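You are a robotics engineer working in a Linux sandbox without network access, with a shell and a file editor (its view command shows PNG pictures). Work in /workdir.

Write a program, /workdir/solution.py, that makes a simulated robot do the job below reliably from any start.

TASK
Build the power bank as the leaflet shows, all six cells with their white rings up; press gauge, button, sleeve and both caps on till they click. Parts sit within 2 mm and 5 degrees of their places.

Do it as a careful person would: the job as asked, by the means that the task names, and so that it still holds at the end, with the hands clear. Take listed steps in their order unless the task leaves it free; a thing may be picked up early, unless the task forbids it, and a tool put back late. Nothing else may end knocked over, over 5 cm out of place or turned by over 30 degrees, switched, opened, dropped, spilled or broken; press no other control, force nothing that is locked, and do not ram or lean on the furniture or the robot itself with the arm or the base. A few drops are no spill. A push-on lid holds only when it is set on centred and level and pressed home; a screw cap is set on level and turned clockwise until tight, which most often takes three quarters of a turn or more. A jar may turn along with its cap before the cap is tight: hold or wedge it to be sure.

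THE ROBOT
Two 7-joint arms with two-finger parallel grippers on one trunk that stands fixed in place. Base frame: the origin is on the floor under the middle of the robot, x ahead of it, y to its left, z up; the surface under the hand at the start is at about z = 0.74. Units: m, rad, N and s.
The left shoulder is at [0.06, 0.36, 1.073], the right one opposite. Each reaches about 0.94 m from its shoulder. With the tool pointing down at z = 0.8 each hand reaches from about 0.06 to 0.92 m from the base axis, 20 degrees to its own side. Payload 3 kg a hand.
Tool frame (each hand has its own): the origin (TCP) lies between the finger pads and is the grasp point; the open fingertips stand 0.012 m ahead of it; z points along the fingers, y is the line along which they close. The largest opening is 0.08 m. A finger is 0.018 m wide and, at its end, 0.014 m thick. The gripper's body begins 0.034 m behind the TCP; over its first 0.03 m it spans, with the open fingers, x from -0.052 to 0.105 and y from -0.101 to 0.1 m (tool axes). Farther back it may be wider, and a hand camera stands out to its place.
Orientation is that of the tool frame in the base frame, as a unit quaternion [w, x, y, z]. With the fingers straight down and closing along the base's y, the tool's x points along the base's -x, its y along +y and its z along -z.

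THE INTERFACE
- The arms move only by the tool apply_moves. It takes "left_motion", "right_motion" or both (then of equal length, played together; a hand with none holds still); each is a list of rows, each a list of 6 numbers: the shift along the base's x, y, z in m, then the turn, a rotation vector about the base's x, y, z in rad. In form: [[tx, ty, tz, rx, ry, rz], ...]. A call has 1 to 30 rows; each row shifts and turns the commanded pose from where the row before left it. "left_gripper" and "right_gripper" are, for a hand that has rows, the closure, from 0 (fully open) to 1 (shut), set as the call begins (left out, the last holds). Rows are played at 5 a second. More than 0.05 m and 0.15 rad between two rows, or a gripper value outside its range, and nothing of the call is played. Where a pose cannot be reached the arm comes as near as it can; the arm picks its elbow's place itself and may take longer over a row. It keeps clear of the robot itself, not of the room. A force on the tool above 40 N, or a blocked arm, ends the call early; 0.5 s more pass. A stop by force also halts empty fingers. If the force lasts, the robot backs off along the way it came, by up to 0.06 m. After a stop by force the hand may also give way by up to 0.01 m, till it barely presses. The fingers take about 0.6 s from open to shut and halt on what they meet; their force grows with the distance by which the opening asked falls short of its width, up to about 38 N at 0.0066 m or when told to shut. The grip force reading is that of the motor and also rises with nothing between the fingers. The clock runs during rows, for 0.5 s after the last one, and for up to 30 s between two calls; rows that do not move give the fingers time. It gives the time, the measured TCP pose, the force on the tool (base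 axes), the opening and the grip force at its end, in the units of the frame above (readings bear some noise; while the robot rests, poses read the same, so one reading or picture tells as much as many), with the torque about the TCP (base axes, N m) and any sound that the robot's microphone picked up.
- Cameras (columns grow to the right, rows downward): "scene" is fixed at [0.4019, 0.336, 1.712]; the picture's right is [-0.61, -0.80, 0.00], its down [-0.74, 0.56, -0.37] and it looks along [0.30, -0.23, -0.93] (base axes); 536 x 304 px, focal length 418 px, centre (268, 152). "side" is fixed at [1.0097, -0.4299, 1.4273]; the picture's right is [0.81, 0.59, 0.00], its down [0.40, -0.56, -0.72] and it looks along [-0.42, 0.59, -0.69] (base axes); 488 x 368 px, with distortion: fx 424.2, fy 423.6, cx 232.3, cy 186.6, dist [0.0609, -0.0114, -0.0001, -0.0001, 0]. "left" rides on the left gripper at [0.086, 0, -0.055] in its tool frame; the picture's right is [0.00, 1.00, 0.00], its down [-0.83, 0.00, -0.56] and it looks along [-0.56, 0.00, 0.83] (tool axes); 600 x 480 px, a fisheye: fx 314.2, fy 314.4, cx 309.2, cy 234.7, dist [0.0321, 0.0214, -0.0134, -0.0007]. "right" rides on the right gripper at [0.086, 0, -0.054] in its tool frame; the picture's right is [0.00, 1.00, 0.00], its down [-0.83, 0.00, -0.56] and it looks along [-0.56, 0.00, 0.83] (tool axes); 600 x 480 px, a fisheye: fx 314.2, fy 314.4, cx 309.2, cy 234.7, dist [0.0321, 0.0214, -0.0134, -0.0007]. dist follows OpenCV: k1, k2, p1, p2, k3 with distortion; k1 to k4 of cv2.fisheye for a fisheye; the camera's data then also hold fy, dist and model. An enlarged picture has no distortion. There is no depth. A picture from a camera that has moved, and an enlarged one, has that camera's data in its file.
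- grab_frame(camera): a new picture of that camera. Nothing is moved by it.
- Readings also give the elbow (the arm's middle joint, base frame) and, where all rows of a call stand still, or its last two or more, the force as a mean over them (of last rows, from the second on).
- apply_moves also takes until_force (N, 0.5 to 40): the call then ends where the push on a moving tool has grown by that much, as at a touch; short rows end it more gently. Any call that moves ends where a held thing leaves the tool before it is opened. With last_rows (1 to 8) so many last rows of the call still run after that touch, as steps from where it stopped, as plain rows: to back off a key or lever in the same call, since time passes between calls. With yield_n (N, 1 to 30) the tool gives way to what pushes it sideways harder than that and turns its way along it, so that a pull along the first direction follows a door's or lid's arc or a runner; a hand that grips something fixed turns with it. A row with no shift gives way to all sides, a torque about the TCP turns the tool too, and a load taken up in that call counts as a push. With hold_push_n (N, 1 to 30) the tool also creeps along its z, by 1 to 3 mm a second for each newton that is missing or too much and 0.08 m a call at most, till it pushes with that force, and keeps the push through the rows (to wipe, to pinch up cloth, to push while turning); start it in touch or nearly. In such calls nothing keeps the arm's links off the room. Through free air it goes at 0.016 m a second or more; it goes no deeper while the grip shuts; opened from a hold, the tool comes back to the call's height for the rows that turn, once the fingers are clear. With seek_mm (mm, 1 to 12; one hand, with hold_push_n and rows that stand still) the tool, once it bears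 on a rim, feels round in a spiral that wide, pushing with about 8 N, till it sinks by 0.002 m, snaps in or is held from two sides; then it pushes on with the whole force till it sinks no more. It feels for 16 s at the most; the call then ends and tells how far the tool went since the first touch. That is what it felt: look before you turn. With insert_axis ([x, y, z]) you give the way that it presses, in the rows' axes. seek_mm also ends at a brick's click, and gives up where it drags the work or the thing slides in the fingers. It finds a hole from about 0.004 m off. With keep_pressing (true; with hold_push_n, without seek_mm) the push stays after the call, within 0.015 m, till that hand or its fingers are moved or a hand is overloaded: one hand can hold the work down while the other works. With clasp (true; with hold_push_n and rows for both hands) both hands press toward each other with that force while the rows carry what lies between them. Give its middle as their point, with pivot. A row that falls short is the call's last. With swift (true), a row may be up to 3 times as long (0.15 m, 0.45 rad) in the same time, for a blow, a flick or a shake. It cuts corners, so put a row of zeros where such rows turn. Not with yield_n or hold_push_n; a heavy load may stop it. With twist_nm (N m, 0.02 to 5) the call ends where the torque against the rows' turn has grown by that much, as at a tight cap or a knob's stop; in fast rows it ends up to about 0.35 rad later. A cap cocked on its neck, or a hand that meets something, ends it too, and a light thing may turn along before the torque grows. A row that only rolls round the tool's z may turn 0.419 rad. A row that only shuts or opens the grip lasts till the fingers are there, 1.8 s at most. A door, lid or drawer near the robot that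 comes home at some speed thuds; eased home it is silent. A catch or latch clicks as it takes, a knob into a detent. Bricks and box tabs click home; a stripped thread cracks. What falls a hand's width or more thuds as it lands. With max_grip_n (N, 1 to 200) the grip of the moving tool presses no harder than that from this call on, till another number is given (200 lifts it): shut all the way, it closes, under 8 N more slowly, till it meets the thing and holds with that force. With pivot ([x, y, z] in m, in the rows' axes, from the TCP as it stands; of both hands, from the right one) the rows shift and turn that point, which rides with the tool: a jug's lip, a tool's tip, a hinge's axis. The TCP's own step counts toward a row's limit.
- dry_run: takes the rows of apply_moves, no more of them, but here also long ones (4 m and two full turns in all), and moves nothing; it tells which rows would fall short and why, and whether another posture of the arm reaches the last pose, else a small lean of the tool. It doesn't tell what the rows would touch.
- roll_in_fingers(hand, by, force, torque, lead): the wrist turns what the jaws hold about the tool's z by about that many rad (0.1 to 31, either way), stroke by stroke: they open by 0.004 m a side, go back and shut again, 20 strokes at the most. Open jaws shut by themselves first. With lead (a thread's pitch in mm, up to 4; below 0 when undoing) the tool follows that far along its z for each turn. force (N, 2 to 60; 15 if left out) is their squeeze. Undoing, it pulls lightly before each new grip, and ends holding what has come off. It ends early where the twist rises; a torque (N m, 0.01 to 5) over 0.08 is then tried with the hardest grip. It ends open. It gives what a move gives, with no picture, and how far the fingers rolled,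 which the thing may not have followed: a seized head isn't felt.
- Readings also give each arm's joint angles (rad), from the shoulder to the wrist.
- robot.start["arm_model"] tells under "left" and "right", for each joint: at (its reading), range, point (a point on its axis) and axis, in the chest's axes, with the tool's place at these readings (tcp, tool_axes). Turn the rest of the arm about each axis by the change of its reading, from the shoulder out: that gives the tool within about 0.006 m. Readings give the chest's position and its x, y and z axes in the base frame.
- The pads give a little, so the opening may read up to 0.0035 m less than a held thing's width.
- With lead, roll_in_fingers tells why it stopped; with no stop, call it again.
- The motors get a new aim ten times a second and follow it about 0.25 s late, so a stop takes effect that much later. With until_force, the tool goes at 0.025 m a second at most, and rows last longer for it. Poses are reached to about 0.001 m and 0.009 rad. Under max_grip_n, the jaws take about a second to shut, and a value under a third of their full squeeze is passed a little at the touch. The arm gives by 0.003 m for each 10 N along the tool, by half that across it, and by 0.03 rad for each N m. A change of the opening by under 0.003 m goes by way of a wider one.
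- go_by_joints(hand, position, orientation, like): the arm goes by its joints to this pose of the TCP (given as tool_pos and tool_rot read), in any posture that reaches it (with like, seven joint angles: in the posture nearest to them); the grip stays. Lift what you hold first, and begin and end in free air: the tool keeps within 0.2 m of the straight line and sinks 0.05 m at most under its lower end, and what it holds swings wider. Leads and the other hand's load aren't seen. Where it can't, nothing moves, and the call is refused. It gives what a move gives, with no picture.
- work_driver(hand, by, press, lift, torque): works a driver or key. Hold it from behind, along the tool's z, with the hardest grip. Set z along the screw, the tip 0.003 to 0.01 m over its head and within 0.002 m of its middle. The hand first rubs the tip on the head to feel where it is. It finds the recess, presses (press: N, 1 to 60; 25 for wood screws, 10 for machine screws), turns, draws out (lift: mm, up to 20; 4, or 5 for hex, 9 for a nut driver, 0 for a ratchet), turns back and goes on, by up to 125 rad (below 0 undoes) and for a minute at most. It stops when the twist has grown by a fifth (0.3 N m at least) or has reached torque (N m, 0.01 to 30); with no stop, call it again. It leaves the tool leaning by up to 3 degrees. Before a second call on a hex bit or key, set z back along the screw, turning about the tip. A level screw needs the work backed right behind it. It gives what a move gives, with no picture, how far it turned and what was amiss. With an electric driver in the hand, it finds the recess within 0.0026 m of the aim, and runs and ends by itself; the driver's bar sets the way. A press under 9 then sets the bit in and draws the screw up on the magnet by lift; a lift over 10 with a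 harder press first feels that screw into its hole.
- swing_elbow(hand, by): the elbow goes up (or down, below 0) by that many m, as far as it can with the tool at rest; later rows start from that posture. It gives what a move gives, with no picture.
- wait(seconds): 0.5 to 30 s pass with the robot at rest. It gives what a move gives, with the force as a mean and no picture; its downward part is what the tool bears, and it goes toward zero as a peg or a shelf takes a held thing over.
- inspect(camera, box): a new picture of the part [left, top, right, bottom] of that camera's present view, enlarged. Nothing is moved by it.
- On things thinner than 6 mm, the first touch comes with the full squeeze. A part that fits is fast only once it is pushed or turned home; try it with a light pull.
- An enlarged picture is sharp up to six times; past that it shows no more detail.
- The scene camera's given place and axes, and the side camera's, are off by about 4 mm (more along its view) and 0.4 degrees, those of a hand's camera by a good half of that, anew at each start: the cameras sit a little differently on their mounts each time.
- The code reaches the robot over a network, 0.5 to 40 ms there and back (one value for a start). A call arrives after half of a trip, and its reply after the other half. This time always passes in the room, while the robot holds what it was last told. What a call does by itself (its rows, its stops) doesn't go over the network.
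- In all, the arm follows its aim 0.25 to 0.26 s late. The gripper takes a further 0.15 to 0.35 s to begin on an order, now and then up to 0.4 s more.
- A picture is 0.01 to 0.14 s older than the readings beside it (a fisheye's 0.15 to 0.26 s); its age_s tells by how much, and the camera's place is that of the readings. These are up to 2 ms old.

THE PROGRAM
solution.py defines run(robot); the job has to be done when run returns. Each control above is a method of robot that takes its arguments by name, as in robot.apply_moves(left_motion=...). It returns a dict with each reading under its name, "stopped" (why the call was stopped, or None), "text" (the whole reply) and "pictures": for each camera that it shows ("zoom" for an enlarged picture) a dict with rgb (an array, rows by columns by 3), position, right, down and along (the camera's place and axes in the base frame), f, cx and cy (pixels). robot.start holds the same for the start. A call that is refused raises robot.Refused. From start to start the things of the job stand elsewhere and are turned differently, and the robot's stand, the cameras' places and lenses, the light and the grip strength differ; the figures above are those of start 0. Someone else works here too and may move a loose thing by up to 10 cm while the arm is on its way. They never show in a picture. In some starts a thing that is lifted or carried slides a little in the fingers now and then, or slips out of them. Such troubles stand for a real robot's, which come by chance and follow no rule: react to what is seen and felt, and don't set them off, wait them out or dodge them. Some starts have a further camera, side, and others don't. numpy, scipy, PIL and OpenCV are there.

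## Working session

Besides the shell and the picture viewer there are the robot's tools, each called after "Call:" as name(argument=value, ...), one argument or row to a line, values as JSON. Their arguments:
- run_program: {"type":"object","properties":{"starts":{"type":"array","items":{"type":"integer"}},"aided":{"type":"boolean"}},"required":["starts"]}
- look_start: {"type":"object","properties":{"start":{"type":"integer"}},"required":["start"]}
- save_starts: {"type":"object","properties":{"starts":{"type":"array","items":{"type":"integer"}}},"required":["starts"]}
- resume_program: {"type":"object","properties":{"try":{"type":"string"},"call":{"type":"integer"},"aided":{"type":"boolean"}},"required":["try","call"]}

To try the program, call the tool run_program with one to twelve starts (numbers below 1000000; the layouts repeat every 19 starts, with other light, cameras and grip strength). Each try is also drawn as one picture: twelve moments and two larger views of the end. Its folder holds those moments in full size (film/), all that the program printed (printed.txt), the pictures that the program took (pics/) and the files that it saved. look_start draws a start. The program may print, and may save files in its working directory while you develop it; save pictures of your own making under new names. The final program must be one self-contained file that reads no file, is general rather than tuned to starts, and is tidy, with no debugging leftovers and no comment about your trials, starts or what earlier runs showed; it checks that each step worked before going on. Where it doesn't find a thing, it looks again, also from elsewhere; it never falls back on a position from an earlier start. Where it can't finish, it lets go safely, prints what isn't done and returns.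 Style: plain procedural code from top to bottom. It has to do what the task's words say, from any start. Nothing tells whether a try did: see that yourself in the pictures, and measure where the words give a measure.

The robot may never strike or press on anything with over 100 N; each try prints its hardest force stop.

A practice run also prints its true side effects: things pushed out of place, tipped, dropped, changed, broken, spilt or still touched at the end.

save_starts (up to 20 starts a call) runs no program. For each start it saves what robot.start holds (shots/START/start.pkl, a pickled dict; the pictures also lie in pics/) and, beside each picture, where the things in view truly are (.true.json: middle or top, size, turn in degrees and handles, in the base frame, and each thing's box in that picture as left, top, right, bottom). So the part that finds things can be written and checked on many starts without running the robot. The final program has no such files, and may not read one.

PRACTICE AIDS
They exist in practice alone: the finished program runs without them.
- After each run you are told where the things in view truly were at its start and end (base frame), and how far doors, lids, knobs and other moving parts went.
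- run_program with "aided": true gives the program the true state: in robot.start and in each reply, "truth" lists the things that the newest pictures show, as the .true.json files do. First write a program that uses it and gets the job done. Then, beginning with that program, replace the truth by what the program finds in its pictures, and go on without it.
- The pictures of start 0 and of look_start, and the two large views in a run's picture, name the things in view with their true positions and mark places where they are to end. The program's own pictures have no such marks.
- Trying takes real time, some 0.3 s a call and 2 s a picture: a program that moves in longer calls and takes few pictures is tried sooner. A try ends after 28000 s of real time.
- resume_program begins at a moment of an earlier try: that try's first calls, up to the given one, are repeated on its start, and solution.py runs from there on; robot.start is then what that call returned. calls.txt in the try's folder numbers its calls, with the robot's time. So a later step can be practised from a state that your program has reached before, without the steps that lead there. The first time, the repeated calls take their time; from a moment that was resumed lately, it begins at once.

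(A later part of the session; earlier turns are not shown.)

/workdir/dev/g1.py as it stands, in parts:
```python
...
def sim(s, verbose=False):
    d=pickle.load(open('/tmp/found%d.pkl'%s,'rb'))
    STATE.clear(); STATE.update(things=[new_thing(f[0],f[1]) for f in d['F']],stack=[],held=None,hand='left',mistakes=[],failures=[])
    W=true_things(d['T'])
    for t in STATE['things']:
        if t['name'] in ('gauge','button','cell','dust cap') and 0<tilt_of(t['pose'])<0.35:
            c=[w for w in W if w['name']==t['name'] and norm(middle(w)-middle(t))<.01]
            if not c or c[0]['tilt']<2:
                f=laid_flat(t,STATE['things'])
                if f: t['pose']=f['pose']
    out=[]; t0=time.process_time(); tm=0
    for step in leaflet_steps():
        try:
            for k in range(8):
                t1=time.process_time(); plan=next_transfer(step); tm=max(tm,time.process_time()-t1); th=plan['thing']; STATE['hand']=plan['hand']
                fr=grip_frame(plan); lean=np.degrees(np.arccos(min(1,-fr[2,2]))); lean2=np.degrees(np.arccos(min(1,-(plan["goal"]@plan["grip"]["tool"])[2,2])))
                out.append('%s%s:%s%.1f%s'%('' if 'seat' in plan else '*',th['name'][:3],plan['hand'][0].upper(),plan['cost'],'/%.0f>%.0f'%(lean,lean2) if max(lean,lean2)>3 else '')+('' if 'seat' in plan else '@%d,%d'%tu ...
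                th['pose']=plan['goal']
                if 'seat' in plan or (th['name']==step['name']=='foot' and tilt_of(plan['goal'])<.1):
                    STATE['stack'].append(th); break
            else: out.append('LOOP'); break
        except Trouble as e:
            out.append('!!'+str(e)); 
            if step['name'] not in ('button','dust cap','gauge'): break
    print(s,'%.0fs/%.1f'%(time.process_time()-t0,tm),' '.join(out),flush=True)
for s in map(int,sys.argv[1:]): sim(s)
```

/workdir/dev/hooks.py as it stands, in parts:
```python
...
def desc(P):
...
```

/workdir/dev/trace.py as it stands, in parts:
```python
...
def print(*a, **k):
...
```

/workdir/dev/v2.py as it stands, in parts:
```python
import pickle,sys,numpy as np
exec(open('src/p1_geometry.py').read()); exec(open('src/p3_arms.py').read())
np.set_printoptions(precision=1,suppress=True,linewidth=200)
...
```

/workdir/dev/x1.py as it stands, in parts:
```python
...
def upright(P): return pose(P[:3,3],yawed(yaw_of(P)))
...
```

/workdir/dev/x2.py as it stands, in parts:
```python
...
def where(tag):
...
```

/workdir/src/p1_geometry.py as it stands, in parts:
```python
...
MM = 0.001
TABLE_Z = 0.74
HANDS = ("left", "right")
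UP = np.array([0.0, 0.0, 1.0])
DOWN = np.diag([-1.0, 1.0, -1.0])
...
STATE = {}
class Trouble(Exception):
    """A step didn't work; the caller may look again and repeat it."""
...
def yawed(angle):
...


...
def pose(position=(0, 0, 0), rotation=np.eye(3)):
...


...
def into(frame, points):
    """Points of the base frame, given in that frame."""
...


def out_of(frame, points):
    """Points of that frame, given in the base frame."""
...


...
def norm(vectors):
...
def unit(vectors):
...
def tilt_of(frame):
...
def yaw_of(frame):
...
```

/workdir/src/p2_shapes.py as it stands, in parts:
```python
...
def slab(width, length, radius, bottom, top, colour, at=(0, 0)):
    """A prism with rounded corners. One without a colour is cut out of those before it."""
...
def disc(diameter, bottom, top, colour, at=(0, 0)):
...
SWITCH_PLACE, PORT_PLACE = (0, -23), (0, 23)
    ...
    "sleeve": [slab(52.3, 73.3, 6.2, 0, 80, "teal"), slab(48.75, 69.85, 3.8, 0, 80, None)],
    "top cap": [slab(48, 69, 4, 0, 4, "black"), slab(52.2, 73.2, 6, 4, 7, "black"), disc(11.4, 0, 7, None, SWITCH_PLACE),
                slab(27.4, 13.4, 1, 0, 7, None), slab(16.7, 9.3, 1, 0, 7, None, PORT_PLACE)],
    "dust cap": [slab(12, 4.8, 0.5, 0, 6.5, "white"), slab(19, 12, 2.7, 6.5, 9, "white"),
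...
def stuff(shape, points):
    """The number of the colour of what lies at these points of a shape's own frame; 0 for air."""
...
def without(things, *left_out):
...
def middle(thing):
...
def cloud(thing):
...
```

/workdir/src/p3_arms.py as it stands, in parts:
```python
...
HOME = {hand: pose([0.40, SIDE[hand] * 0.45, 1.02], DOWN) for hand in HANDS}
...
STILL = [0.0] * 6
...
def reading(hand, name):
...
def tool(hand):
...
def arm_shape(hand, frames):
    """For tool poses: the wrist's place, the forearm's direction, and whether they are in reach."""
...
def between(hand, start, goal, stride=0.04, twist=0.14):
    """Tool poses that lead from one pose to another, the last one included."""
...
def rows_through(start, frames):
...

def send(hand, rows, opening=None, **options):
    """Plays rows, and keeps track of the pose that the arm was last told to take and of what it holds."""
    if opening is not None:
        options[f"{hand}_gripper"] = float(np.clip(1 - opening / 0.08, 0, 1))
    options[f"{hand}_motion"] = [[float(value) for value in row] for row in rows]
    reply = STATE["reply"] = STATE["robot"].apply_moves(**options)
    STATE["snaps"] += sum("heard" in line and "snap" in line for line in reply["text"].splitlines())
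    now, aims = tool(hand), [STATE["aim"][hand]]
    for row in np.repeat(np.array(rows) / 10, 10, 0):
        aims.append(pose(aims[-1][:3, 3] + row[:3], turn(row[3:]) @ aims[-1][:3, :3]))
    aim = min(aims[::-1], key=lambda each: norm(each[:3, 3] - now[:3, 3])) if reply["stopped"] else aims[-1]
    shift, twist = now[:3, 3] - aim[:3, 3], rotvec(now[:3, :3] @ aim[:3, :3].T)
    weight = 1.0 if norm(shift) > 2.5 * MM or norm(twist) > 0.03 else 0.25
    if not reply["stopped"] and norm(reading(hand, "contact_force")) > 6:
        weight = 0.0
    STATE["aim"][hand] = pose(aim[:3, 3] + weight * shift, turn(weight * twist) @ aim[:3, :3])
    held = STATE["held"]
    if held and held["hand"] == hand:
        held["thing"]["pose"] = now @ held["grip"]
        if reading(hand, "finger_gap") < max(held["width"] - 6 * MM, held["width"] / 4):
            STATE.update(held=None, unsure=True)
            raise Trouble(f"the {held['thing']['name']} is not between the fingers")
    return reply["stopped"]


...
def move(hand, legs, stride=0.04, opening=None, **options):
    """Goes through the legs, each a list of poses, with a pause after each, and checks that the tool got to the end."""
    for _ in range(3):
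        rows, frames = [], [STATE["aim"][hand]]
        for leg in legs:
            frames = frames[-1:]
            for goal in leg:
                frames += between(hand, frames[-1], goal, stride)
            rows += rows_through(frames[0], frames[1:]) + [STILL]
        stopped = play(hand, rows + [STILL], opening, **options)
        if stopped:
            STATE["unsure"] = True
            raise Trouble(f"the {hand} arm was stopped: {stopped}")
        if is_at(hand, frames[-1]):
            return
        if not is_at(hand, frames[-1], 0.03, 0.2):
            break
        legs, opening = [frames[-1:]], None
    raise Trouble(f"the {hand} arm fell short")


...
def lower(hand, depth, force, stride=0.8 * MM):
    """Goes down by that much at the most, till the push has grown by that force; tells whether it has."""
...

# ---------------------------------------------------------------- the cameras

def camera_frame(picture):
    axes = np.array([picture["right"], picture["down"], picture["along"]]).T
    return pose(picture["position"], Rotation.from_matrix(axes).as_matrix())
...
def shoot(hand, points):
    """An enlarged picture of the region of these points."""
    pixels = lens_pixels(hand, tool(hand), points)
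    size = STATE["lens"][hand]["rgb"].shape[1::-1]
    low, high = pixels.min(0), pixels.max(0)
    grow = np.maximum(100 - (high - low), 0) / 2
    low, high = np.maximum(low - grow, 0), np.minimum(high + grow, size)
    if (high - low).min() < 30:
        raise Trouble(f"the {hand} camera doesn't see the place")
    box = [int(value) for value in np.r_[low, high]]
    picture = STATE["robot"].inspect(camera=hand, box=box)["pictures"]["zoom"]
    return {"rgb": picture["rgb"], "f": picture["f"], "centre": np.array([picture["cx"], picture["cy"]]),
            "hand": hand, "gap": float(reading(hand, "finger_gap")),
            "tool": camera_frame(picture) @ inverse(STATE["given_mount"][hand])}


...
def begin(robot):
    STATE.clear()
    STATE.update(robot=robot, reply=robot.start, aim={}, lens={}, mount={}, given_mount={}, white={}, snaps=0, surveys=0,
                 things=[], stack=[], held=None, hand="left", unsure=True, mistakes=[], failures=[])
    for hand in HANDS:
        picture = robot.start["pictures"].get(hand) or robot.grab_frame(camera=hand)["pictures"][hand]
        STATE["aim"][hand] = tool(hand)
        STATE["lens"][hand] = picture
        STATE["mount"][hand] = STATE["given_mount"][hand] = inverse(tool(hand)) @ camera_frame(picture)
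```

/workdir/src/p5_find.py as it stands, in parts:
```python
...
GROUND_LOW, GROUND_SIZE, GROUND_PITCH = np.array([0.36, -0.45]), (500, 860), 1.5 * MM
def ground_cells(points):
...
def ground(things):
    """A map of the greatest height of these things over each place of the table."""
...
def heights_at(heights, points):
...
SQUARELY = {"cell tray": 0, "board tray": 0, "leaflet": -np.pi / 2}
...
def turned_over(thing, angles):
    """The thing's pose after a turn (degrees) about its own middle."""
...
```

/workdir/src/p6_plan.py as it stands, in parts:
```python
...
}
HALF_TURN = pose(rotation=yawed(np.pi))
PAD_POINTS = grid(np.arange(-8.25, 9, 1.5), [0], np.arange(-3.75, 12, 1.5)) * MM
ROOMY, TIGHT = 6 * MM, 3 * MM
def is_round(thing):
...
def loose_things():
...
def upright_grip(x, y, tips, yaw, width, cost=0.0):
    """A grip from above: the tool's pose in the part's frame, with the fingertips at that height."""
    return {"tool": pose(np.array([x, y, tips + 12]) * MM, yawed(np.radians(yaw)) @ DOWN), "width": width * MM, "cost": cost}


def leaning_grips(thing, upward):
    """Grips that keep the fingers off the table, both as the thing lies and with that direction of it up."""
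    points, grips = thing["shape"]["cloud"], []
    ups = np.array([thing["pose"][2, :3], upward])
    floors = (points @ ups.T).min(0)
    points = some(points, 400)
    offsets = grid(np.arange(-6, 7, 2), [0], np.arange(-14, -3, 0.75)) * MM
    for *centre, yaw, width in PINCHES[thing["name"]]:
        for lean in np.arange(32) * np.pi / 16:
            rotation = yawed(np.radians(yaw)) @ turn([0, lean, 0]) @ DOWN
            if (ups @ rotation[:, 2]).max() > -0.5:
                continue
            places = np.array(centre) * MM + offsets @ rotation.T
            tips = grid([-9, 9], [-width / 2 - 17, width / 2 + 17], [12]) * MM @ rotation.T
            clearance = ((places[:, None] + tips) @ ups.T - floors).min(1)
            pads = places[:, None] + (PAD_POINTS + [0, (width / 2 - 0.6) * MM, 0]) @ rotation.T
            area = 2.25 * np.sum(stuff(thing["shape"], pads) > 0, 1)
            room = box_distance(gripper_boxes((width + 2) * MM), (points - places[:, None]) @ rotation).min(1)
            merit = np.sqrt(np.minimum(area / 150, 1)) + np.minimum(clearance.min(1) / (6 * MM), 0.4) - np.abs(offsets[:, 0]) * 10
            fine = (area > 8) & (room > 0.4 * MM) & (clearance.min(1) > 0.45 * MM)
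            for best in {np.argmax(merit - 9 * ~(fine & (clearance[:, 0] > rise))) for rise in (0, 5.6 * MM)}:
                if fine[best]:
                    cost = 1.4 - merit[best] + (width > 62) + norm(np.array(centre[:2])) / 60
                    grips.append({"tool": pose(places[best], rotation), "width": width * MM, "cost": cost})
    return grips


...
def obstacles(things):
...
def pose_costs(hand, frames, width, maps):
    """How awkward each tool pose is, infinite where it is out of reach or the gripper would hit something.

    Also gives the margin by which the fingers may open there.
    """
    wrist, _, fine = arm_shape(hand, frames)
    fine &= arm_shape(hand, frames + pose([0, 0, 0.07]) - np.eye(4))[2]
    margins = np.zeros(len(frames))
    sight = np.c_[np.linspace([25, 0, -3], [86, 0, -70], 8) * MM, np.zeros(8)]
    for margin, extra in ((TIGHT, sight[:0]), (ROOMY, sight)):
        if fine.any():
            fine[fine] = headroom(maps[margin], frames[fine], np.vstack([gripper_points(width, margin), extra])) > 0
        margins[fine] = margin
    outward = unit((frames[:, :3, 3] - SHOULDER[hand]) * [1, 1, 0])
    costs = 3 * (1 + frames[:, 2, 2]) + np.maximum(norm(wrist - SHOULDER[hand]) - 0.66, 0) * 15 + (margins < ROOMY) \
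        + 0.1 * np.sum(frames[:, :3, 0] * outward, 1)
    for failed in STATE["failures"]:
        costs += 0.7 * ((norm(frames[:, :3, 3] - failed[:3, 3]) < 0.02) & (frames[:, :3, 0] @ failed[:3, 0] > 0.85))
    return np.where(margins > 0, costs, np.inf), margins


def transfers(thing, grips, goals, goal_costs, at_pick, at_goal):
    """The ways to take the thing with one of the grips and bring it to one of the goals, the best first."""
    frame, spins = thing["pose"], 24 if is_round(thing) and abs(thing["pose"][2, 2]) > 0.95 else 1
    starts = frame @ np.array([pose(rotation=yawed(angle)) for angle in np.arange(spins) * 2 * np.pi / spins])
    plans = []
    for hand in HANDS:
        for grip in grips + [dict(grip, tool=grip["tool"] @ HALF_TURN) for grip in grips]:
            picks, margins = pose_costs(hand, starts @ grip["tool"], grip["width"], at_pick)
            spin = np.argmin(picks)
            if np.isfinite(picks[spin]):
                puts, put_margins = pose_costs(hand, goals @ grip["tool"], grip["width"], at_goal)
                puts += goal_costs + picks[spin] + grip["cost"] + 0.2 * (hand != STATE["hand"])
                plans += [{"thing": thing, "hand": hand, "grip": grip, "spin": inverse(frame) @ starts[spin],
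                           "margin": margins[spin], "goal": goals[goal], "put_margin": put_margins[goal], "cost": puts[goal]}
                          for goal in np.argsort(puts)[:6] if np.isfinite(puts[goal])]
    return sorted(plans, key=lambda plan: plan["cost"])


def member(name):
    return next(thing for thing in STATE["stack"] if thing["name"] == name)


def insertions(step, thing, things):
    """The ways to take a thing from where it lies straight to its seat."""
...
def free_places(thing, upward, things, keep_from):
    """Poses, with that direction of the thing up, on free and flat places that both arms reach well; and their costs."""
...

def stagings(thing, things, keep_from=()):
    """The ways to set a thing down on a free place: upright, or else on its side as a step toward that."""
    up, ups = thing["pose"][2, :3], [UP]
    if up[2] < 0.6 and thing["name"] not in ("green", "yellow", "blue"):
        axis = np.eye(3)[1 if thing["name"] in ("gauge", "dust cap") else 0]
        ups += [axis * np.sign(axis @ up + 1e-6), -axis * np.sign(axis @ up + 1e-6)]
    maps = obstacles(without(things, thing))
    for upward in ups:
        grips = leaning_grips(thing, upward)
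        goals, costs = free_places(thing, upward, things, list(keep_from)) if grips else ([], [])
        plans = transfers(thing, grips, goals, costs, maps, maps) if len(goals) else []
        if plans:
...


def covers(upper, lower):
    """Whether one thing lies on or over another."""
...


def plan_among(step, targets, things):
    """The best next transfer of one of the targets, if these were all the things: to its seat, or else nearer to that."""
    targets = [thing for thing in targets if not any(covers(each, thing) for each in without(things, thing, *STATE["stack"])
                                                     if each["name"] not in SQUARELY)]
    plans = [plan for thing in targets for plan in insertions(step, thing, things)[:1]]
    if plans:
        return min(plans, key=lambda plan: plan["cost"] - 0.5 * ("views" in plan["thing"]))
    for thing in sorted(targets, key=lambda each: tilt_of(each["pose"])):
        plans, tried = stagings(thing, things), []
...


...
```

```bash
cd /workdir; cp -r src /tmp/src_old; python3 - <<'EOF'
import re
p='src/p6_plan.py'; s=open(p).read()
def rep(a,b):
    global s
    assert s.count(a)==1,(s.count(a),a)
    s=s.replace(a,b)
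rep('''HALF_TURN = pose''','''# The tilts (degrees) at which a part can be let go: from those up to 45 it falls upright, at the others it lies.
RELEASES = {"cell": (0, 90), "sleeve": (0, 15, 90), "gauge": (0, 15, 30, 90, 118), "button": (0, 15, 28, 90, 118),
            "dust cap": (0, 7, 62, 90, 117)}
HALF_TURN = pose''')
rep('''    return {"tool": pose(np.array([x, y, tips + 12]) * MM, yawed(np.radians(yaw)) @ DOWN), "width": width * MM, "cost": cost}
''','''    frame = pose(np.array([x, y, tips + 12]) * MM, yawed(np.radians(yaw)) @ DOWN)
    return {"tool": frame, "centre": frame[:3, 3], "width": width * MM, "cost": cost}
''')
rep("np.arange(32) * np.pi / 16","np.arange(48) * np.pi / 24")
rep(".max() > -0.5:",".max() > -0.17:")
rep('''grips.append({"tool": pose(places[best], rotation), "width": width * MM, "cost": cost})''',
    '''grips.append({"tool": pose(places[best], rotation), "centre": np.array(centre) * MM,
                                  "width": width * MM, "cost": cost})''')
rep('''    fine &= arm_shape(hand, frames + pose([0, 0, 0.07]) - np.eye(4))[2]
''','''    fine &= arm_shape(hand, frames + pose([0, 0, 0.07]) - np.eye(4))[2] & (wrist[:, 2] > TABLE_Z + 0.15)
''')
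a=s.index('def transfers('); b=s.index('def member(')
s=s[:a]+'''def transfers(thing, grips, goals, goal_costs, at_pick, at_goal, twists=(0,)):
    """The ways to take the thing with one of the grips and bring it to one of the goals, the best first.

    The fingers may come down turned against a standing thing: by one of the twists, or by any angle if it is round.
    """
    standing, plans = abs(thing["pose"][2, 2]) > 0.95, []
    angles = np.array([0] if not standing else np.arange(24) * np.pi / 12 if is_round(thing) else twists)
    askew = (angles != 0) & (not is_round(thing))
    for grip in grips + [dict(grip, tool=grip["tool"] @ HALF_TURN) for grip in grips]:
        spins = np.array([pose(grip["centre"] - yawed(angle) @ grip["centre"], yawed(angle)) for angle in angles])
        for hand in HANDS:
            picks, margins = pose_costs(hand, thing["pose"] @ spins @ grip["tool"], grip["width"], at_pick)
            picks[askew] += np.where((margins[askew] == ROOMY) & (grip["width"] < 0.06), 1.5, np.inf)
            spin = np.argmin(picks)
            if np.isfinite(picks[spin]):
                puts, put_margins = pose_costs(hand, goals @ grip["tool"], grip["width"], at_goal)
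                puts += goal_costs + picks[spin] + grip["cost"] + 0.2 * (hand != STATE["hand"])
                plans += [{"thing": thing, "hand": hand, "grip": grip, "spin": spins[spin], "margin": margins[spin],
                           "goal": goals[goal], "put_margin": put_margins[goal], "cost": puts[goal]}
                          for goal in np.argsort(puts)[:6] if np.isfinite(puts[goal])]
    return sorted(plans, key=lambda plan: plan["cost"])


'''+s[b:]
a=s.index('def stagings('); b=s.index('def covers(')
s=s[:a]+'''def releases(thing):
    return RELEASES.get(thing["name"], (0, 15, 30, 45))[:None if tilt_of(thing["pose"]) > 0.15 else 1]


def stagings(thing, things, tilt, keep_from=()):
    """The ways to set a thing down on a free place with that tilt (degrees), the best first."""
    up, plans, maps = thing["pose"][2, :3], [], obstacles(without(things, thing))
    for way in [unit(up * [1, 1, 0])] if up[2] > -0.94 or not tilt else np.vstack([np.eye(3)[:2], -np.eye(3)[:2]]):
        upward = np.sin(np.radians(tilt)) * way + np.cos(np.radians(tilt)) * UP
        grips = leaning_grips(thing, upward)
        goals, costs = free_places(thing, upward, things, list(keep_from)) if grips else ([], [])
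        plans += transfers(thing, grips, goals, costs, maps, maps, (0, -0.3, 0.3)) if len(goals) else []
    return sorted(plans, key=lambda plan: plan["cost"])


def settled(thing, frame):
    """The thing as it comes to rest when it is let go in that pose."""
    thing = dict(thing, pose=frame)
    if tilt_of(frame) > 0.8:
        return thing
    return dict(thing, pose=pose([*middle(thing)[:2], cloud(thing)[:, 2].min()], yawed(yaw_of(frame))))


def step_nearer(step, thing, things, keep_from, look_ahead=True):
    """A transfer to a free place after which the thing can go to its seat, or at least lies nearer to upright."""
    others, now = without(things, thing), np.degrees(tilt_of(thing["pose"]))
    for tilt in releases(thing):
        gains, tried = tilt <= 45 or tilt < now - 20, []
        for plan in stagings(thing, things, tilt, keep_from) if gains or look_ahead else []:
            if len(tried) < (10 if gains else 3) and not any(np.allclose(plan["goal"], goal) for goal in tried):
                tried.append(plan["goal"])
                later = settled(thing, plan["goal"])
                if insertions(step, later, others) if tilt <= 45 and "seats" in step \\
                        else gains or step_nearer(step, later, others, keep_from, False):
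                    return plan
    return None


'''+s[b:]
a=s.index('    for thing in sorted(targets, key=lambda each: tilt_of'); 
s=s[:a]+'''    keep_from = [(middle(thing), 0.115 if thing["name"] == "yellow" else 0.09) for thing in things
                 if step["name"] == "foot" and thing["name"] not in (*SQUARELY, "foot", "green", "grey", "cell")]
    for thing in sorted(targets, key=lambda each: tilt_of(each["pose"])):
        plan = step_nearer(step, thing, things, keep_from)
        if plan:
            return plan
    return None


def next_transfer(step, targets):
    """The next transfer for a step: of one of the targets, or else of a thing that is in the way; or None."""
    things, loose = STATE["things"], loose_things()
    for thing in loose:
        if is_round(thing) and abs(thing["pose"][2, 2]) <= 0.95:
            thing["pose"] = thing["pose"] @ pose(rotation=yawed(np.arctan2(thing["pose"][2, 1], thing["pose"][2, 0])))
        if thing["name"] == "sleeve" and thing["pose"][2, 2] < -0.5:
            thing["pose"] = turned_over(thing, (180, 0, 0))
    plan = plan_among(step, targets, things)
    if plan:
        return plan
    keep_from = [(middle(thing), 0.14) for thing in targets + STATE["stack"][:1]]
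    near = sorted(without(loose, *targets[:1]), key=lambda thing: min(norm(middle(thing) - place) for place, _ in keep_from)
                  - 1.5 * (cloud(thing)[:, 2].max() - TABLE_Z) - 0.2 * any(covers(thing, each) for each in targets))[:5]
    for count in range(1, len(near) + 1):
        if plan_among(step, targets, without(things, *near[:count])):
            for thing in near[count - 1::-1]:
                for tilt in [] if any(covers(each, thing) for each in without(loose, thing)) else releases(thing):
                    plans = stagings(thing, things, tilt, keep_from)
                    if plans:
                        return plans[0]
    return None
'''
open(p,'w').write(s)

p='src/p2_shapes.py'; s=open(p).read()
rep('''slab(52.2, 73.2, 6, 4, 7, "black"), disc(11.4, 0, 7, None, SWITCH_PLACE),
                slab(27.4, 13.4, 1, 0, 7, None), slab(16.7, 9.3, 1, 0, 7, None, PORT_PLACE)]''','''slab(52.2, 73.2, 6, 4, 8, "black"), disc(11.4, 0, 8, None, SWITCH_PLACE),
                slab(27.4, 13.4, 1, 0, 8, None), slab(16.7, 9.3, 1, 0, 8, None, PORT_PLACE)]''')
open(p,'w').write(s)

p='dev/g1.py'; s=open(p).read()
rep("plan=next_transfer(step); tm","tg=[t for t in loose_things() if t['name']==step['name']]\n                if not tg: raise Trouble('not found '+step['name'])\n                plan=next_transfer(step,tg)\n                if not plan: raise Trouble('no way '+step['name'])\n                tm")
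rep("th['pose']=plan['goal']\n","th['pose']=plan['goal'] if 'seat' in plan else settled(th,plan['goal'])['pose']\n")
rep("'@%d,%d'%tuple(plan['goal'][:2,3]*1e3)","'@%d,%d'%tuple(plan['goal'][:2,3]*1e3)+('T%d>%d'%(np.degrees(tilt_of(th['pose'])),round(np.degrees(tilt_of(plan['goal'])))) if tilt_of(th['pose'])>.1 else '')")
open(p,'w').write(s)
EOF
ls /tmp/found*.pkl | wc -l
(python3 dev/g1.py 0 2 4 6 8 10 12 14 16 18 > /tmp/ga.txt 2>&1 &) ; timeout 560 python3 dev/g1.py 1 3 5 7 9 11 13 15 17 > /tmp/gb.txt 2>&1; sleep 5; cat /tmp/ga.txt /tmp/gb.txt | sed -E 's/ [a-z]{3}:[LR][0-9.-]+/ ./g'
```

```text
19
0 24s/4.7 *foo:L1.0/7>8@671,-89 . ./6>0 . . . . *cel:L0.7/15>15@597,120 . *cel:L4.1/29>75@597,120T45>0 . . . . *gau:R0.4@597,120 . . *sle:L2.2/26>23@626,149T6>0 . *top:R2.4/8>15@626,149T6>0 . .
2 19s/5.5 *foo:L1.8@648,-105 . . . . . . . *cel:L1.6/27>23@635,147T40>90 *cel:L2.9/23>68@599,107T89>0 . . . . *gau:R1.5/15>15@635,110 . . . . .
4 15s/4.6 *foo:L1.5/8>8@705,-33 . . . . . . . *cel:L2.4/38>37@594,122 . . . ./5>0 *gau:L3.1/15>15@618,149 . *but:R1.7/22>22@615,90 . . ./5>0 .
6 64s/8.1 *foo:L1.5/7>8@659,-89 . *gre:L2.0/7>8@726,41 . . . . . . *cel:L2.4/45>45@603,113T89>0 . . *dus:R1.7/15>15@608,183 *but:L1.9/8>7@645,185 *sle:R2.6/19>23@729,150 *sle:L1.7@729,150 *sle:L1.5@729,150 *sle:L1.5@729,150 *sle:L1.5@729,150 *sle:L1.5@729,150 LOOP
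8 22s/5.9 *foo:L1.1@611,-105 . *gre:L1.9@708,11 . . . . . . . . . . *gau:R0.3@600,116 . . . *top:L1.7@713,8 . .
10 22s/6.1 *foo:L0.9@693,-41 . . . . . . . *cel:L7.0/75>75@599,158 . . . ./5>0 . . *sle:L1.6/15>15@633,192 . *top:R2.1/4>0@608,167 . .
12 50s/11.3 *foo:L1.2/8>8@648,-113 *cel:L0.7@693,20 . . . . . . . *cel:L0.9/15>15@681,5 . *red:L1.7/10>7@740,36T7>0 . *sle:L1.1@609,182 . *blu:L2.8/29>30@720,18 . *gau:R1.5/8>7@696,30 . . . *top:R2.2/6>8@726,11 . !!no way dust cap
14 32s/14.4 *foo:L1.3@714,0 *gre:L1.5@617,-45 . ./4>0 . . . . . . *red:L2.2/20>15@629,186T12>0 . . *sle:L1.5/15>15@633,191 *blu:R5.6/20>7@639,-45T12>0 . ./16>0 !!not found button . ./5>0 .
1 29s/6.8 *foo:L1.8/8>8@728,0 *cel:L0.2@606,-69 . . . . . . . *cel:L3.0/45>45@621,-54 . *red:L1.6/11>15@623,-53 . . . *gau:R0.6/7>7@623,-53 . . *sle:R2.8/30>30@623,-53 . . .
3 28s/10.3 *foo:L1.3/15>15@729,-20 . ./5>0 . . . . . *cel:L1.2/23>22@597,-42 . ./4>0 *sle:L1.2@608,183 . ./13>0 *gau:R1.1/13>15@599,11T23>0 . . . . *dus:L2.1/23>23@603,111 .
5 39s/16.3 *cel:L0.1@617,-98 *foo:L3.8/22>23@618,158 *cel:L0.3@699,3 . . . . . . . . *red:L2.1/4>15@617,-98T11>0 . *blu:L1.0/14>0@617,-98T14>0 . . *gau:L0.5/8>7@617,-98 . . ./6>0 . .
7 19s/4.5 *foo:L1.4@734,-14 *gre:L3.4@635,-99 . . . . . . . *cel:L0.9/23>22@602,-72 . . !!no way yellow
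9 37s/11.0 *foo:L2.9@785,167 *cel:L0.3@599,3 . . . . . . . . *red:L2.8/20>23@630,182T8>0 . . ./7>0 *sle:R0.9@651,-102 *gau:R3.4/45>45@689,47 . . . *top:L1.0/7>8@726,0 . .
11 25s/8.0 *foo:L1.6@693,144 *gre:L4.5@777,131 . ./7>0 . . . . . . . . ./5>0 *gau:R0.4@606,-108 . *but:R1.8/30>30@606,-108 . *sle:R0.7/8>8@702,-12 . . .
13 39s/8.1 *foo:L2.7/15>15@747,-26 *cel:L0.3@600,-71 . *gre:R3.0/22>23@609,146 . . . *cel:L0.4@603,111 . . *cel:L0.3/8>7@603,111 . *cel:L4.3/30>75@603,111T45>0 . . . ./8>0 ./15>0 . *sle:L2.8/30>30@633,141 . . .
15 33s/10.7 *blu:L1.0/12>0@617,-98T12>0 *foo:R1.8/8>7@731,-17 *gre:L3.1@629,135 . . . . . . *cel:L1.3/22>22@603,111 . *cel:L2.8/15>75@603,111T89>0 . . . . . . . . *dus:R0.6/15>15@603,111 .
17 19s/5.1 *foo:L3.3/23>22@705,14 *gre:L3.4@711,93 . *gre:L2.7/30>30@747,102 . . . . . . . ./8>0 *blu:L2.3@626,284 . . . . . . .
```

```bash
cd /workdir; cat > dev/g3.py <<'EOF'
src=open('/workdir/dev/g1.py').read().replace("for s in map(int,sys.argv[1:]): sim(s)","")
exec(src)
s=int(sys.argv[1]); upto=int(sys.argv[2])
L=leaflet_steps; leaflet_steps=lambda: L()[:upto]
sim(s)
step=L()[upto]
for t in STATE['things']:
    if not any(t is x for x in STATE['stack'][1:]): print(t['name'],desc(t['pose']))
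h=ground(STATE['things']); im=cv2.applyColorMap(np.clip(np.sqrt((h-TABLE_Z)/0.1)*255,0,255).astype(np.uint8),cv2.COLORMAP_JET)
for t in loose_things():
    c=ground_cells(middle(t)); 
im=np.ascontiguousarray(im[::-1,::-1]); im=cv2.resize(im,None,fx=2,fy=2)
for t in loose_things():
    c=ground_cells(middle(t)); cv2.putText(im,t['name'],(int(2*(GROUND_SIZE[1]-c[1])),int(2*(GROUND_SIZE[0]-c[0]))),0,0.45,(255,255,255),1)
cv2.imwrite('/tmp/h%d.png'%s,im[250:850,250:1500])
pickle.dump(([(t['name'],t['pose']) for t in STATE['things']],[i for x in STATE['stack'] for i,t in enumerate(STATE['things']) if t is x]),open('/tmp/st%d.pkl'%s,'wb'))
EOF
(python3 dev/g3.py 6 10 > /tmp/a.txt &); python3 dev/g3.py 7 10 | tail -14; python3 dev/g3.py 12 16 | tail -5;  tail -14 /tmp/a.txt; python3 -c "
import cv2,numpy as np
cv2.imwrite('pics/m.png',np.vstack([cv2.imread('/tmp/h%d.png'%s) for s in (6,7)]))"
```

```text
7 15s/5.1 *foo:L1.4@734,-14 *gre:L3.4@635,-99 gre:L0.8 gre:L0.3 cel:L0.3 cel:L0.3 cel:L-0.2 cel:L0.5 cel:L-0.2 *cel:L0.9/23>22@602,-72 cel:R0.6 red:L0.4
cell tray (710.38 330.06 739.99) yaw 0.06 tilt 0.01
board tray (710.57 -29.99 739.99) yaw -0.05 tilt 0.00
leaflet (957.35 145.76 868.58) yaw -89.67 tilt 58.99
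sleeve (711.97 -180.37 743.16) yaw 19.58 tilt 3.68
blue (628.54 117.14 748.96) yaw -46.59 tilt 3.88
yellow (635.57 44.97 752.75) yaw 90.01 tilt 0.31
button (924.07 -185.68 739.80) yaw 4.92 tilt 0.00
foot (734.25 -14.25 744.99) yaw -120.00 tilt 0.00
top cap (644.83 113.14 741.95) yaw 161.02 tilt 3.60
gauge (552.37 99.83 740.00) yaw 62.08 tilt 0.00
dust cap (816.31 123.56 740.00) yaw 51.43 tilt 0.00
cell tray (709.34 330.02 740.00) yaw 0.06 tilt 0.01
board tray (710.85 -30.00 740.00) yaw -0.06 tilt 0.01
leaflet (954.37 150.31 868.58) yaw -89.81 tilt 59.00
foot (648.75 -113.25 744.99) yaw 90.00 tilt 0.00
dust cap (826.26 277.21 736.38) yaw -91.02 tilt 42.55
6 16s/6.1 *foo:L1.4/7>8@659,-89 gre:L1.1 *gre:L2.0/7>8@726,41 gre:L-0.0 cel:L-0.2 cel:L-0.0 cel:L0.1 cel:L-0.2 cel:L0.3 *cel:L2.4/45>45@603,113T89>0 cel:L-0.1 red:L0.0
cell tray (710.08 330.45 740.00) yaw 0.18 tilt 0.01
board tray (710.71 -29.62 740.00) yaw -0.06 tilt 0.01
leaflet (952.99 151.23 868.58) yaw -89.24 tilt 59.00
sleeve (861.12 -158.58 742.13) yaw 76.38 tilt 3.72
blue (636.26 33.97 755.75) yaw 18.10 tilt 0.45
yellow (636.33 45.75 755.37) yaw 90.16 tilt 0.26
button (570.39 -75.70 739.80) yaw 5.18 tilt 0.00
foot (659.25 -89.25 744.99) yaw 90.00 tilt 0.00
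top cap (759.95 -39.18 743.43) yaw -141.41 tilt 0.25
gauge (853.08 -1.54 745.44) yaw 67.25 tilt 89.15
dust cap (639.41 -177.67 740.00) yaw 32.78 tilt 0.00
```

View /workdir/pics/m.png

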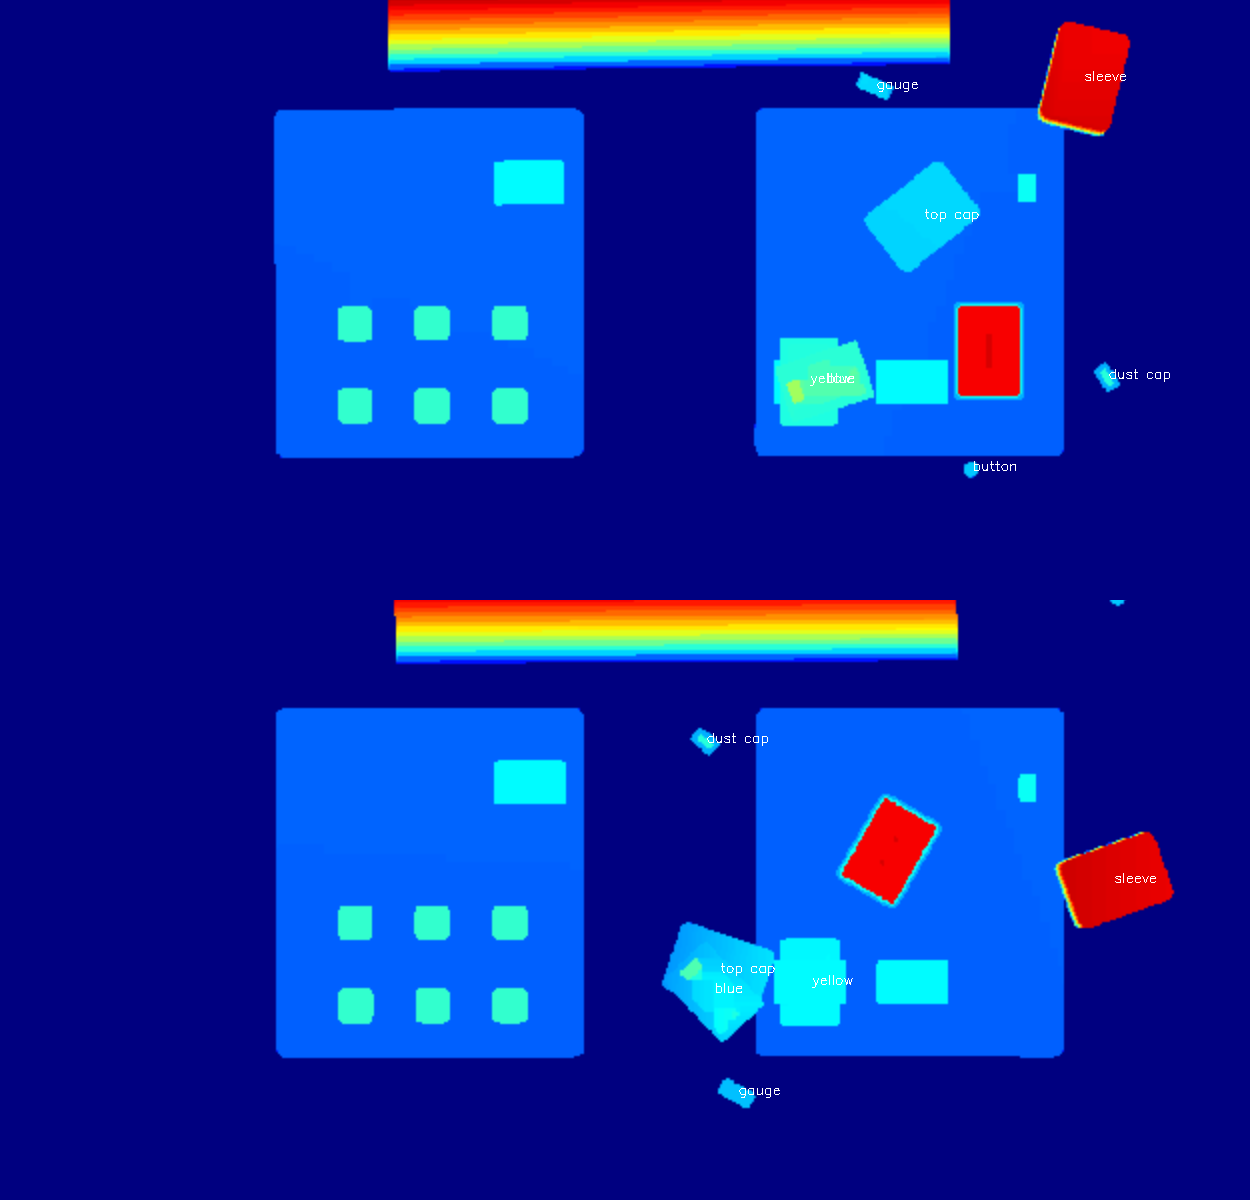

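```bash
cd /workdir; python3 - <<'EOF'
p='src/p6_plan.py'; s=open(p).read()
def rep(a,b):
    global s
    assert s.count(a)==1,(s.count(a),a)
    s=s.replace(a,b)
a=s.index('def covers('); b=s.index('def plan_among(')
s=s[:a]+'''def points_over(upper, lower):
    points = cloud(upper)
    over = (stuff(lower["shape"], into(lower["pose"], points[:, None] - np.arange(1, 60)[:, None] * 0.8 * MM * UP)) > 0).any(1)
    return np.sum(over & (points[:, 2] > heights_at(ground([lower]), points) - MM))


def is_covered(thing, things):
    """Whether another loose thing lies on or over this one."""
    return any(points_over(each, thing) > max(12, points_over(thing, each))
               for each in without(things, thing, *STATE["stack"]) if each["name"] not in SQUARELY
               and norm(middle(each) - middle(thing)) < each["shape"]["radius"] + thing["shape"]["radius"])


def room_for_later_parts(things):
    """Places, each with a distance, from which the power bank has to keep for the hand to get at the later parts."""
    return [(out_of(thing["pose"], np.array([0, y, 0])), 0.092) for thing in things
            if thing["name"] not in (*SQUARELY, "foot", "green", "grey", "cell")
            for y in ((-0.075, 0, 0.075) if thing["name"] == "yellow" else (0,))]


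'''+s[b:]
rep('''    targets = [thing for thing in targets if not any(covers(each, thing) for each in without(things, thing, *STATE["stack"])
                                                     if each["name"] not in SQUARELY)]
''','''    targets = [thing for thing in targets if not is_covered(thing, things)]
''')
rep('''    keep_from = [(middle(thing), 0.115 if thing["name"] == "yellow" else 0.09) for thing in things
                 if step["name"] == "foot" and thing["name"] not in (*SQUARELY, "foot", "green", "grey", "cell")]
''','')
rep("step_nearer(step, thing, things, keep_from)\n        if plan",'step_nearer(step, thing, things, room_for_later_parts(things) if step["name"] == "foot" else [])\n        if plan')
a=s.index('    keep_from = [(middle(thing), 0.14)')
s=s[:a]+'''    places = np.array([middle(thing) for thing in targets + STATE["stack"][:1]])
    gaps = {id(thing): norm((places - middle(thing))[:, :2]).min() - thing["shape"]["radius"] for thing in loose}
    near = sorted([thing for thing in without(loose, *targets[:1]) if gaps[id(thing)] < 0.115],
                  key=lambda thing: gaps[id(thing)] - (cloud(thing)[:, 2].max() - TABLE_Z) + 0.01 * is_covered(thing, things))
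    for count in range(1, min(len(near), 5) + 1):
        if plan_among(step, targets, without(things, *near[:count])):
            for thing in [each for each in near[count - 1::-1] if not is_covered(each, things)]:
                for tilt in releases(thing):
                    plans = stagings(thing, things, tilt, [(place, 0.12 + thing["shape"]["radius"]) for place in places])
                    if plans:
                        return plans[0]
    return None
'''
rep('''    for failed in STATE["failures"]:
        costs += 0.7 * ((norm(frames[:, :3, 3] - failed[:3, 3]) < 0.02) & (frames[:, :3, 0] @ failed[:3, 0] > 0.85))
''','''    for failed_hand, failed, weight in STATE["failures"]:
        alike = (norm(frames[:, :3, 3] - failed[:3, 3]) < 0.02) & (np.sum(frames[:, :3, :3] * failed[:3, :3], (1, 2)) > 2.8)
        costs += weight * alike * (hand == failed_hand)
''')
open(p,'w').write(s)

p='src/p3_arms.py'; s=open(p).read()
rep('''def send(hand, rows''','''def note(reply):
    """Keeps the readings of a reply, and counts the joints that have snapped together and not popped apart."""
    sounds = " ".join(line for line in reply["text"].splitlines() if "heard" in line)
    STATE["clicks"] += sounds.count("snap") - sounds.count("pop")
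    if "left_tool_pos" in reply:
        STATE["reply"] = reply
    return reply


def reaches(hand, goals):
    """Whether the arm can go through these poses from where it is."""
    frames = [STATE["aim"][hand]]
    for goal in goals:
        frames += between(hand, frames[-1], goal, 0.2, 0.7)
    rows = [row.tolist() for row in rows_through(frames[0], frames[1:])]
    return "fall short" not in STATE["robot"].dry_run(**{f"{hand}_motion": rows})["text"]


def send(hand, rows''')
rep('''    reply = STATE["reply"] = STATE["robot"].apply_moves(**options)
    STATE["snaps"] += sum("heard" in line and "snap" in line for line in reply["text"].splitlines())
''','''    reply = note(STATE["robot"].apply_moves(**options))
''')
rep('''    """Goes through the legs, each a list of poses, with a pause after each, and checks that the tool got to the end."""
''','''    """Goes through the legs, each a list of poses, with a pause after each, and checks that the tool got to the end."""
''')
rep('''

# ---------------------------------------------------------------- the cameras
''','''

def bear_down(hand, limit, floor=0.0):
    """Pushes down in small steps, giving way sideways, till a click, that force or that height of the tool."""
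    clicks = STATE["clicks"]
    for _ in range(30):
        force = reading(hand, "contact_force")
        if STATE["clicks"] != clicks or force[2] > limit or tool(hand)[2, 3] < floor:
            return
        send(hand, [[*(0.1 * MM * force[:2]), -0.6 * MM, 0, 0, 0], STILL])


def unwind(hand):
    """Brings an arm to its waiting place in the posture that it had there at first."""
    note(STATE["robot"].go_by_joints(hand=hand, position=HOME[hand][:3, 3].tolist(), orientation=[0, 0, 1, 0],
                                     like=STATE["posture"][hand].tolist()))
    STATE["aim"][hand] = tool(hand)


# ---------------------------------------------------------------- the cameras
''')
rep('''STATE["robot"].inspect(camera=hand, box=box)["pictures"]''','''note(STATE["robot"].inspect(camera=hand, box=box))["pictures"]''')
rep('''white={}, snaps=0, surveys=0,
                 things=[],''','''white={}, posture={}, clicks=0,
                 surveys=0, things=[],''')
open(p,'w').write(s)
EOF
(python3 dev/g1.py 0 2 4 6 8 10 12 14 16 18 > /tmp/ga.txt 2>&1 &) ; timeout 560 python3 dev/g1.py 1 3 5 7 9 11 13 15 17 > /tmp/gb.txt 2>&1; sleep 15; cat /tmp/ga.txt /tmp/gb.txt | sed -E 's/ [a-z]{3}:[LR][0-9.-]+/ ./g'; grep -n "dry_run" -A3 dev/e3.py | head -20; grep -i "short\|reach" runs/005_start2/printed.txt | head -5
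```

```text
0 26s/5.5 *foo:L1.0/7>8@672,-89 . ./6>0 . . . . *cel:L0.7/15>15@597,120 . *cel:L4.1/29>75@597,120T45>0 . . . . *gau:R0.4@597,120 . . *sle:L2.2/26>23@626,149T6>0 . *top:R2.4/8>15@626,149T6>0 . .
2 18s/5.4 *foo:L1.8@648,-105 . . . . . . . *cel:L1.6/27>23@635,147T40>90 *cel:L2.9/23>68@599,107T89>0 . . . . *gau:R1.5/15>15@635,110 . . . . .
4 22s/5.8 *foo:L1.7/15>15@717,-51 . . . . . . *cel:L0.5/7>7@594,122 . *cel:L2.6/38>37@594,122 . . . ./5>0 *gau:L3.0/8>8@618,149 . *but:R1.7/15>15@615,80 . . ./5>0 .
6 46s/6.6 *foo:L1.4/7>8@683,-96 . *gre:L2.0/7>8@726,41 . . . . . . *cel:L2.4/45>45@603,113T89>0 . . *blu:L2.2@756,150 . . !!no way gauge . *sle:R1.4/19>23@611,119 . . .
8 23s/6.1 *foo:L1.1@611,-105 . *gre:L1.9@708,11 . . . . . . . . . . *gau:R0.3@600,116 . . . *top:L1.7@713,8 . .
10 17s/5.9 *foo:L0.8@681,-33 . . . . . . . *cel:L7.0/75>75@599,158 . . . ./5>0 . . *sle:L1.6/15>15@633,192 . ./4>0 .
12 54s/11.6 *foo:L1.2/8>8@648,-114 *cel:L0.8/8>7@735,32 . . . . . . . *cel:L0.9/15>15@680,3 . *red:L1.7/10>7@740,36T7>0 . *sle:L2.2@780,152 . *blu:L2.7/29>30@720,17 . *gau:R1.5/8>7@603,111 . . . *top:R2.2/6>8@726,11 . !!no way dust cap
14 41s/17.3 *foo:L1.3/7>8@708,-33 . ./4>0 . . . . . . *red:L2.2/20>15@629,186T12>0 . . *sle:L1.5/15>15@633,191 *blu:R6.5/20>7@720,69T12>0 . ./16>0 !!not found button . ./5>0 *dus:R1.0/23>22@599,92 .
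16 51s/4.6 *foo:L1.6/15>15@704,-60 . . . . . . . !!no way cell
18 19s/8.1 *foo:L2.2@777,144 . . . . . . . . . . . . . *sle:R0.9/7>0@611,113T7>0 . . .
*foo:L2.1@774,144 . . . . . . . . . . . . . *sle:R0.9/7>0@611,113T7>0 . . .
1 31s/7.2 *foo:L1.8/8>8@728,0 *cel:L0.4@596,-80 . . . . . . . *cel:L3.0/45>45@621,-54 . *red:L1.6/11>15@623,-53 . . . *gau:R0.6/7>7@623,-53 . . *sle:R2.8/30>30@623,-53 . . .
3 28s/10.1 *foo:L1.5/15>15@728,-45 . ./5>0 . . . . *cel:L1.1/23>22@599,-65 . . ./4>0 *sle:L2.2@780,152 . ./13>0 *gau:R0.7/13>15@603,111T23>0 . . . . *dus:L2.1/23>23@603,111 .
5 42s/18.0 *cel:L0.1@617,-98 *foo:L3.8/22>23@614,155 *cel:L0.3@699,3 . . . . . . . . *red:L2.1/4>15@617,-98T11>0 . *blu:R1.8/11>7@647,-113T14>0 . . *gau:L0.7/8>7@617,-98 . . ./6>0 . .
7 23s/5.7 *foo:L2.0@728,-45 *gre:L3.4@734,38 . . . . . . *cel:L0.4@602,-72 . *cel:L1.1/23>22@602,-72 . . . ./4>0 . !!no way button ./4>0 ./4>0 .
9 45s/12.1 *foo:L2.9@785,167 *gre:L3.6/22>22@651,-102 . *gre:L3.6/15>15@735,305 . . . . . . . *red:L2.8/20>23@630,182T8>0 . . ./7>0 *sle:R0.9@651,-102 *gau:R3.4/45>45@689,47 . . . *top:L1.0/7>8@726,0 . .
11 32s/13.6 *foo:L1.6/7>7@672,129 *cel:L0.3@606,-108 *gre:L2.9@750,137 . ./7>0 . . . . . . . !!no way yellow
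13 30s/7.7 *foo:L2.9/8>8@782,150 *cel:L0.2@681,-3 . . . . . . . *cel:L4.1/30>75@603,111T45>0 . . . ./8>0 ./15>0 . *sle:L2.6/22>22@704,-27 . *top:L1.3/15>15@726,0 . .
15 40s/12.8 *blu:L1.0/12>0@617,-98T12>0 *foo:L1.5/15>15@629,137 . . . . . . *cel:L1.3/22>22@597,-20 . !!no way cell
17 21s/5.8 *foo:L3.3/23>22@705,14 *gre:L3.4@711,93 . *gre:L2.7/30>30@747,102 . . . . . . . ./8>0 *blu:L2.7@606,302 . . . . . . .
20:    print(robot.dry_run(left_motion=[[0.3,0,0,0,0,0]]),file=f)
21:    print(robot.dry_run(left_motion=[[0.03,0,0,0,0,0.3]])['text'],file=f)
22:    print(robot.dry_run(left_motion=[[0.0,0,0,0,0,1.0]]*3)['text'],file=f)
23-    f.close()
```

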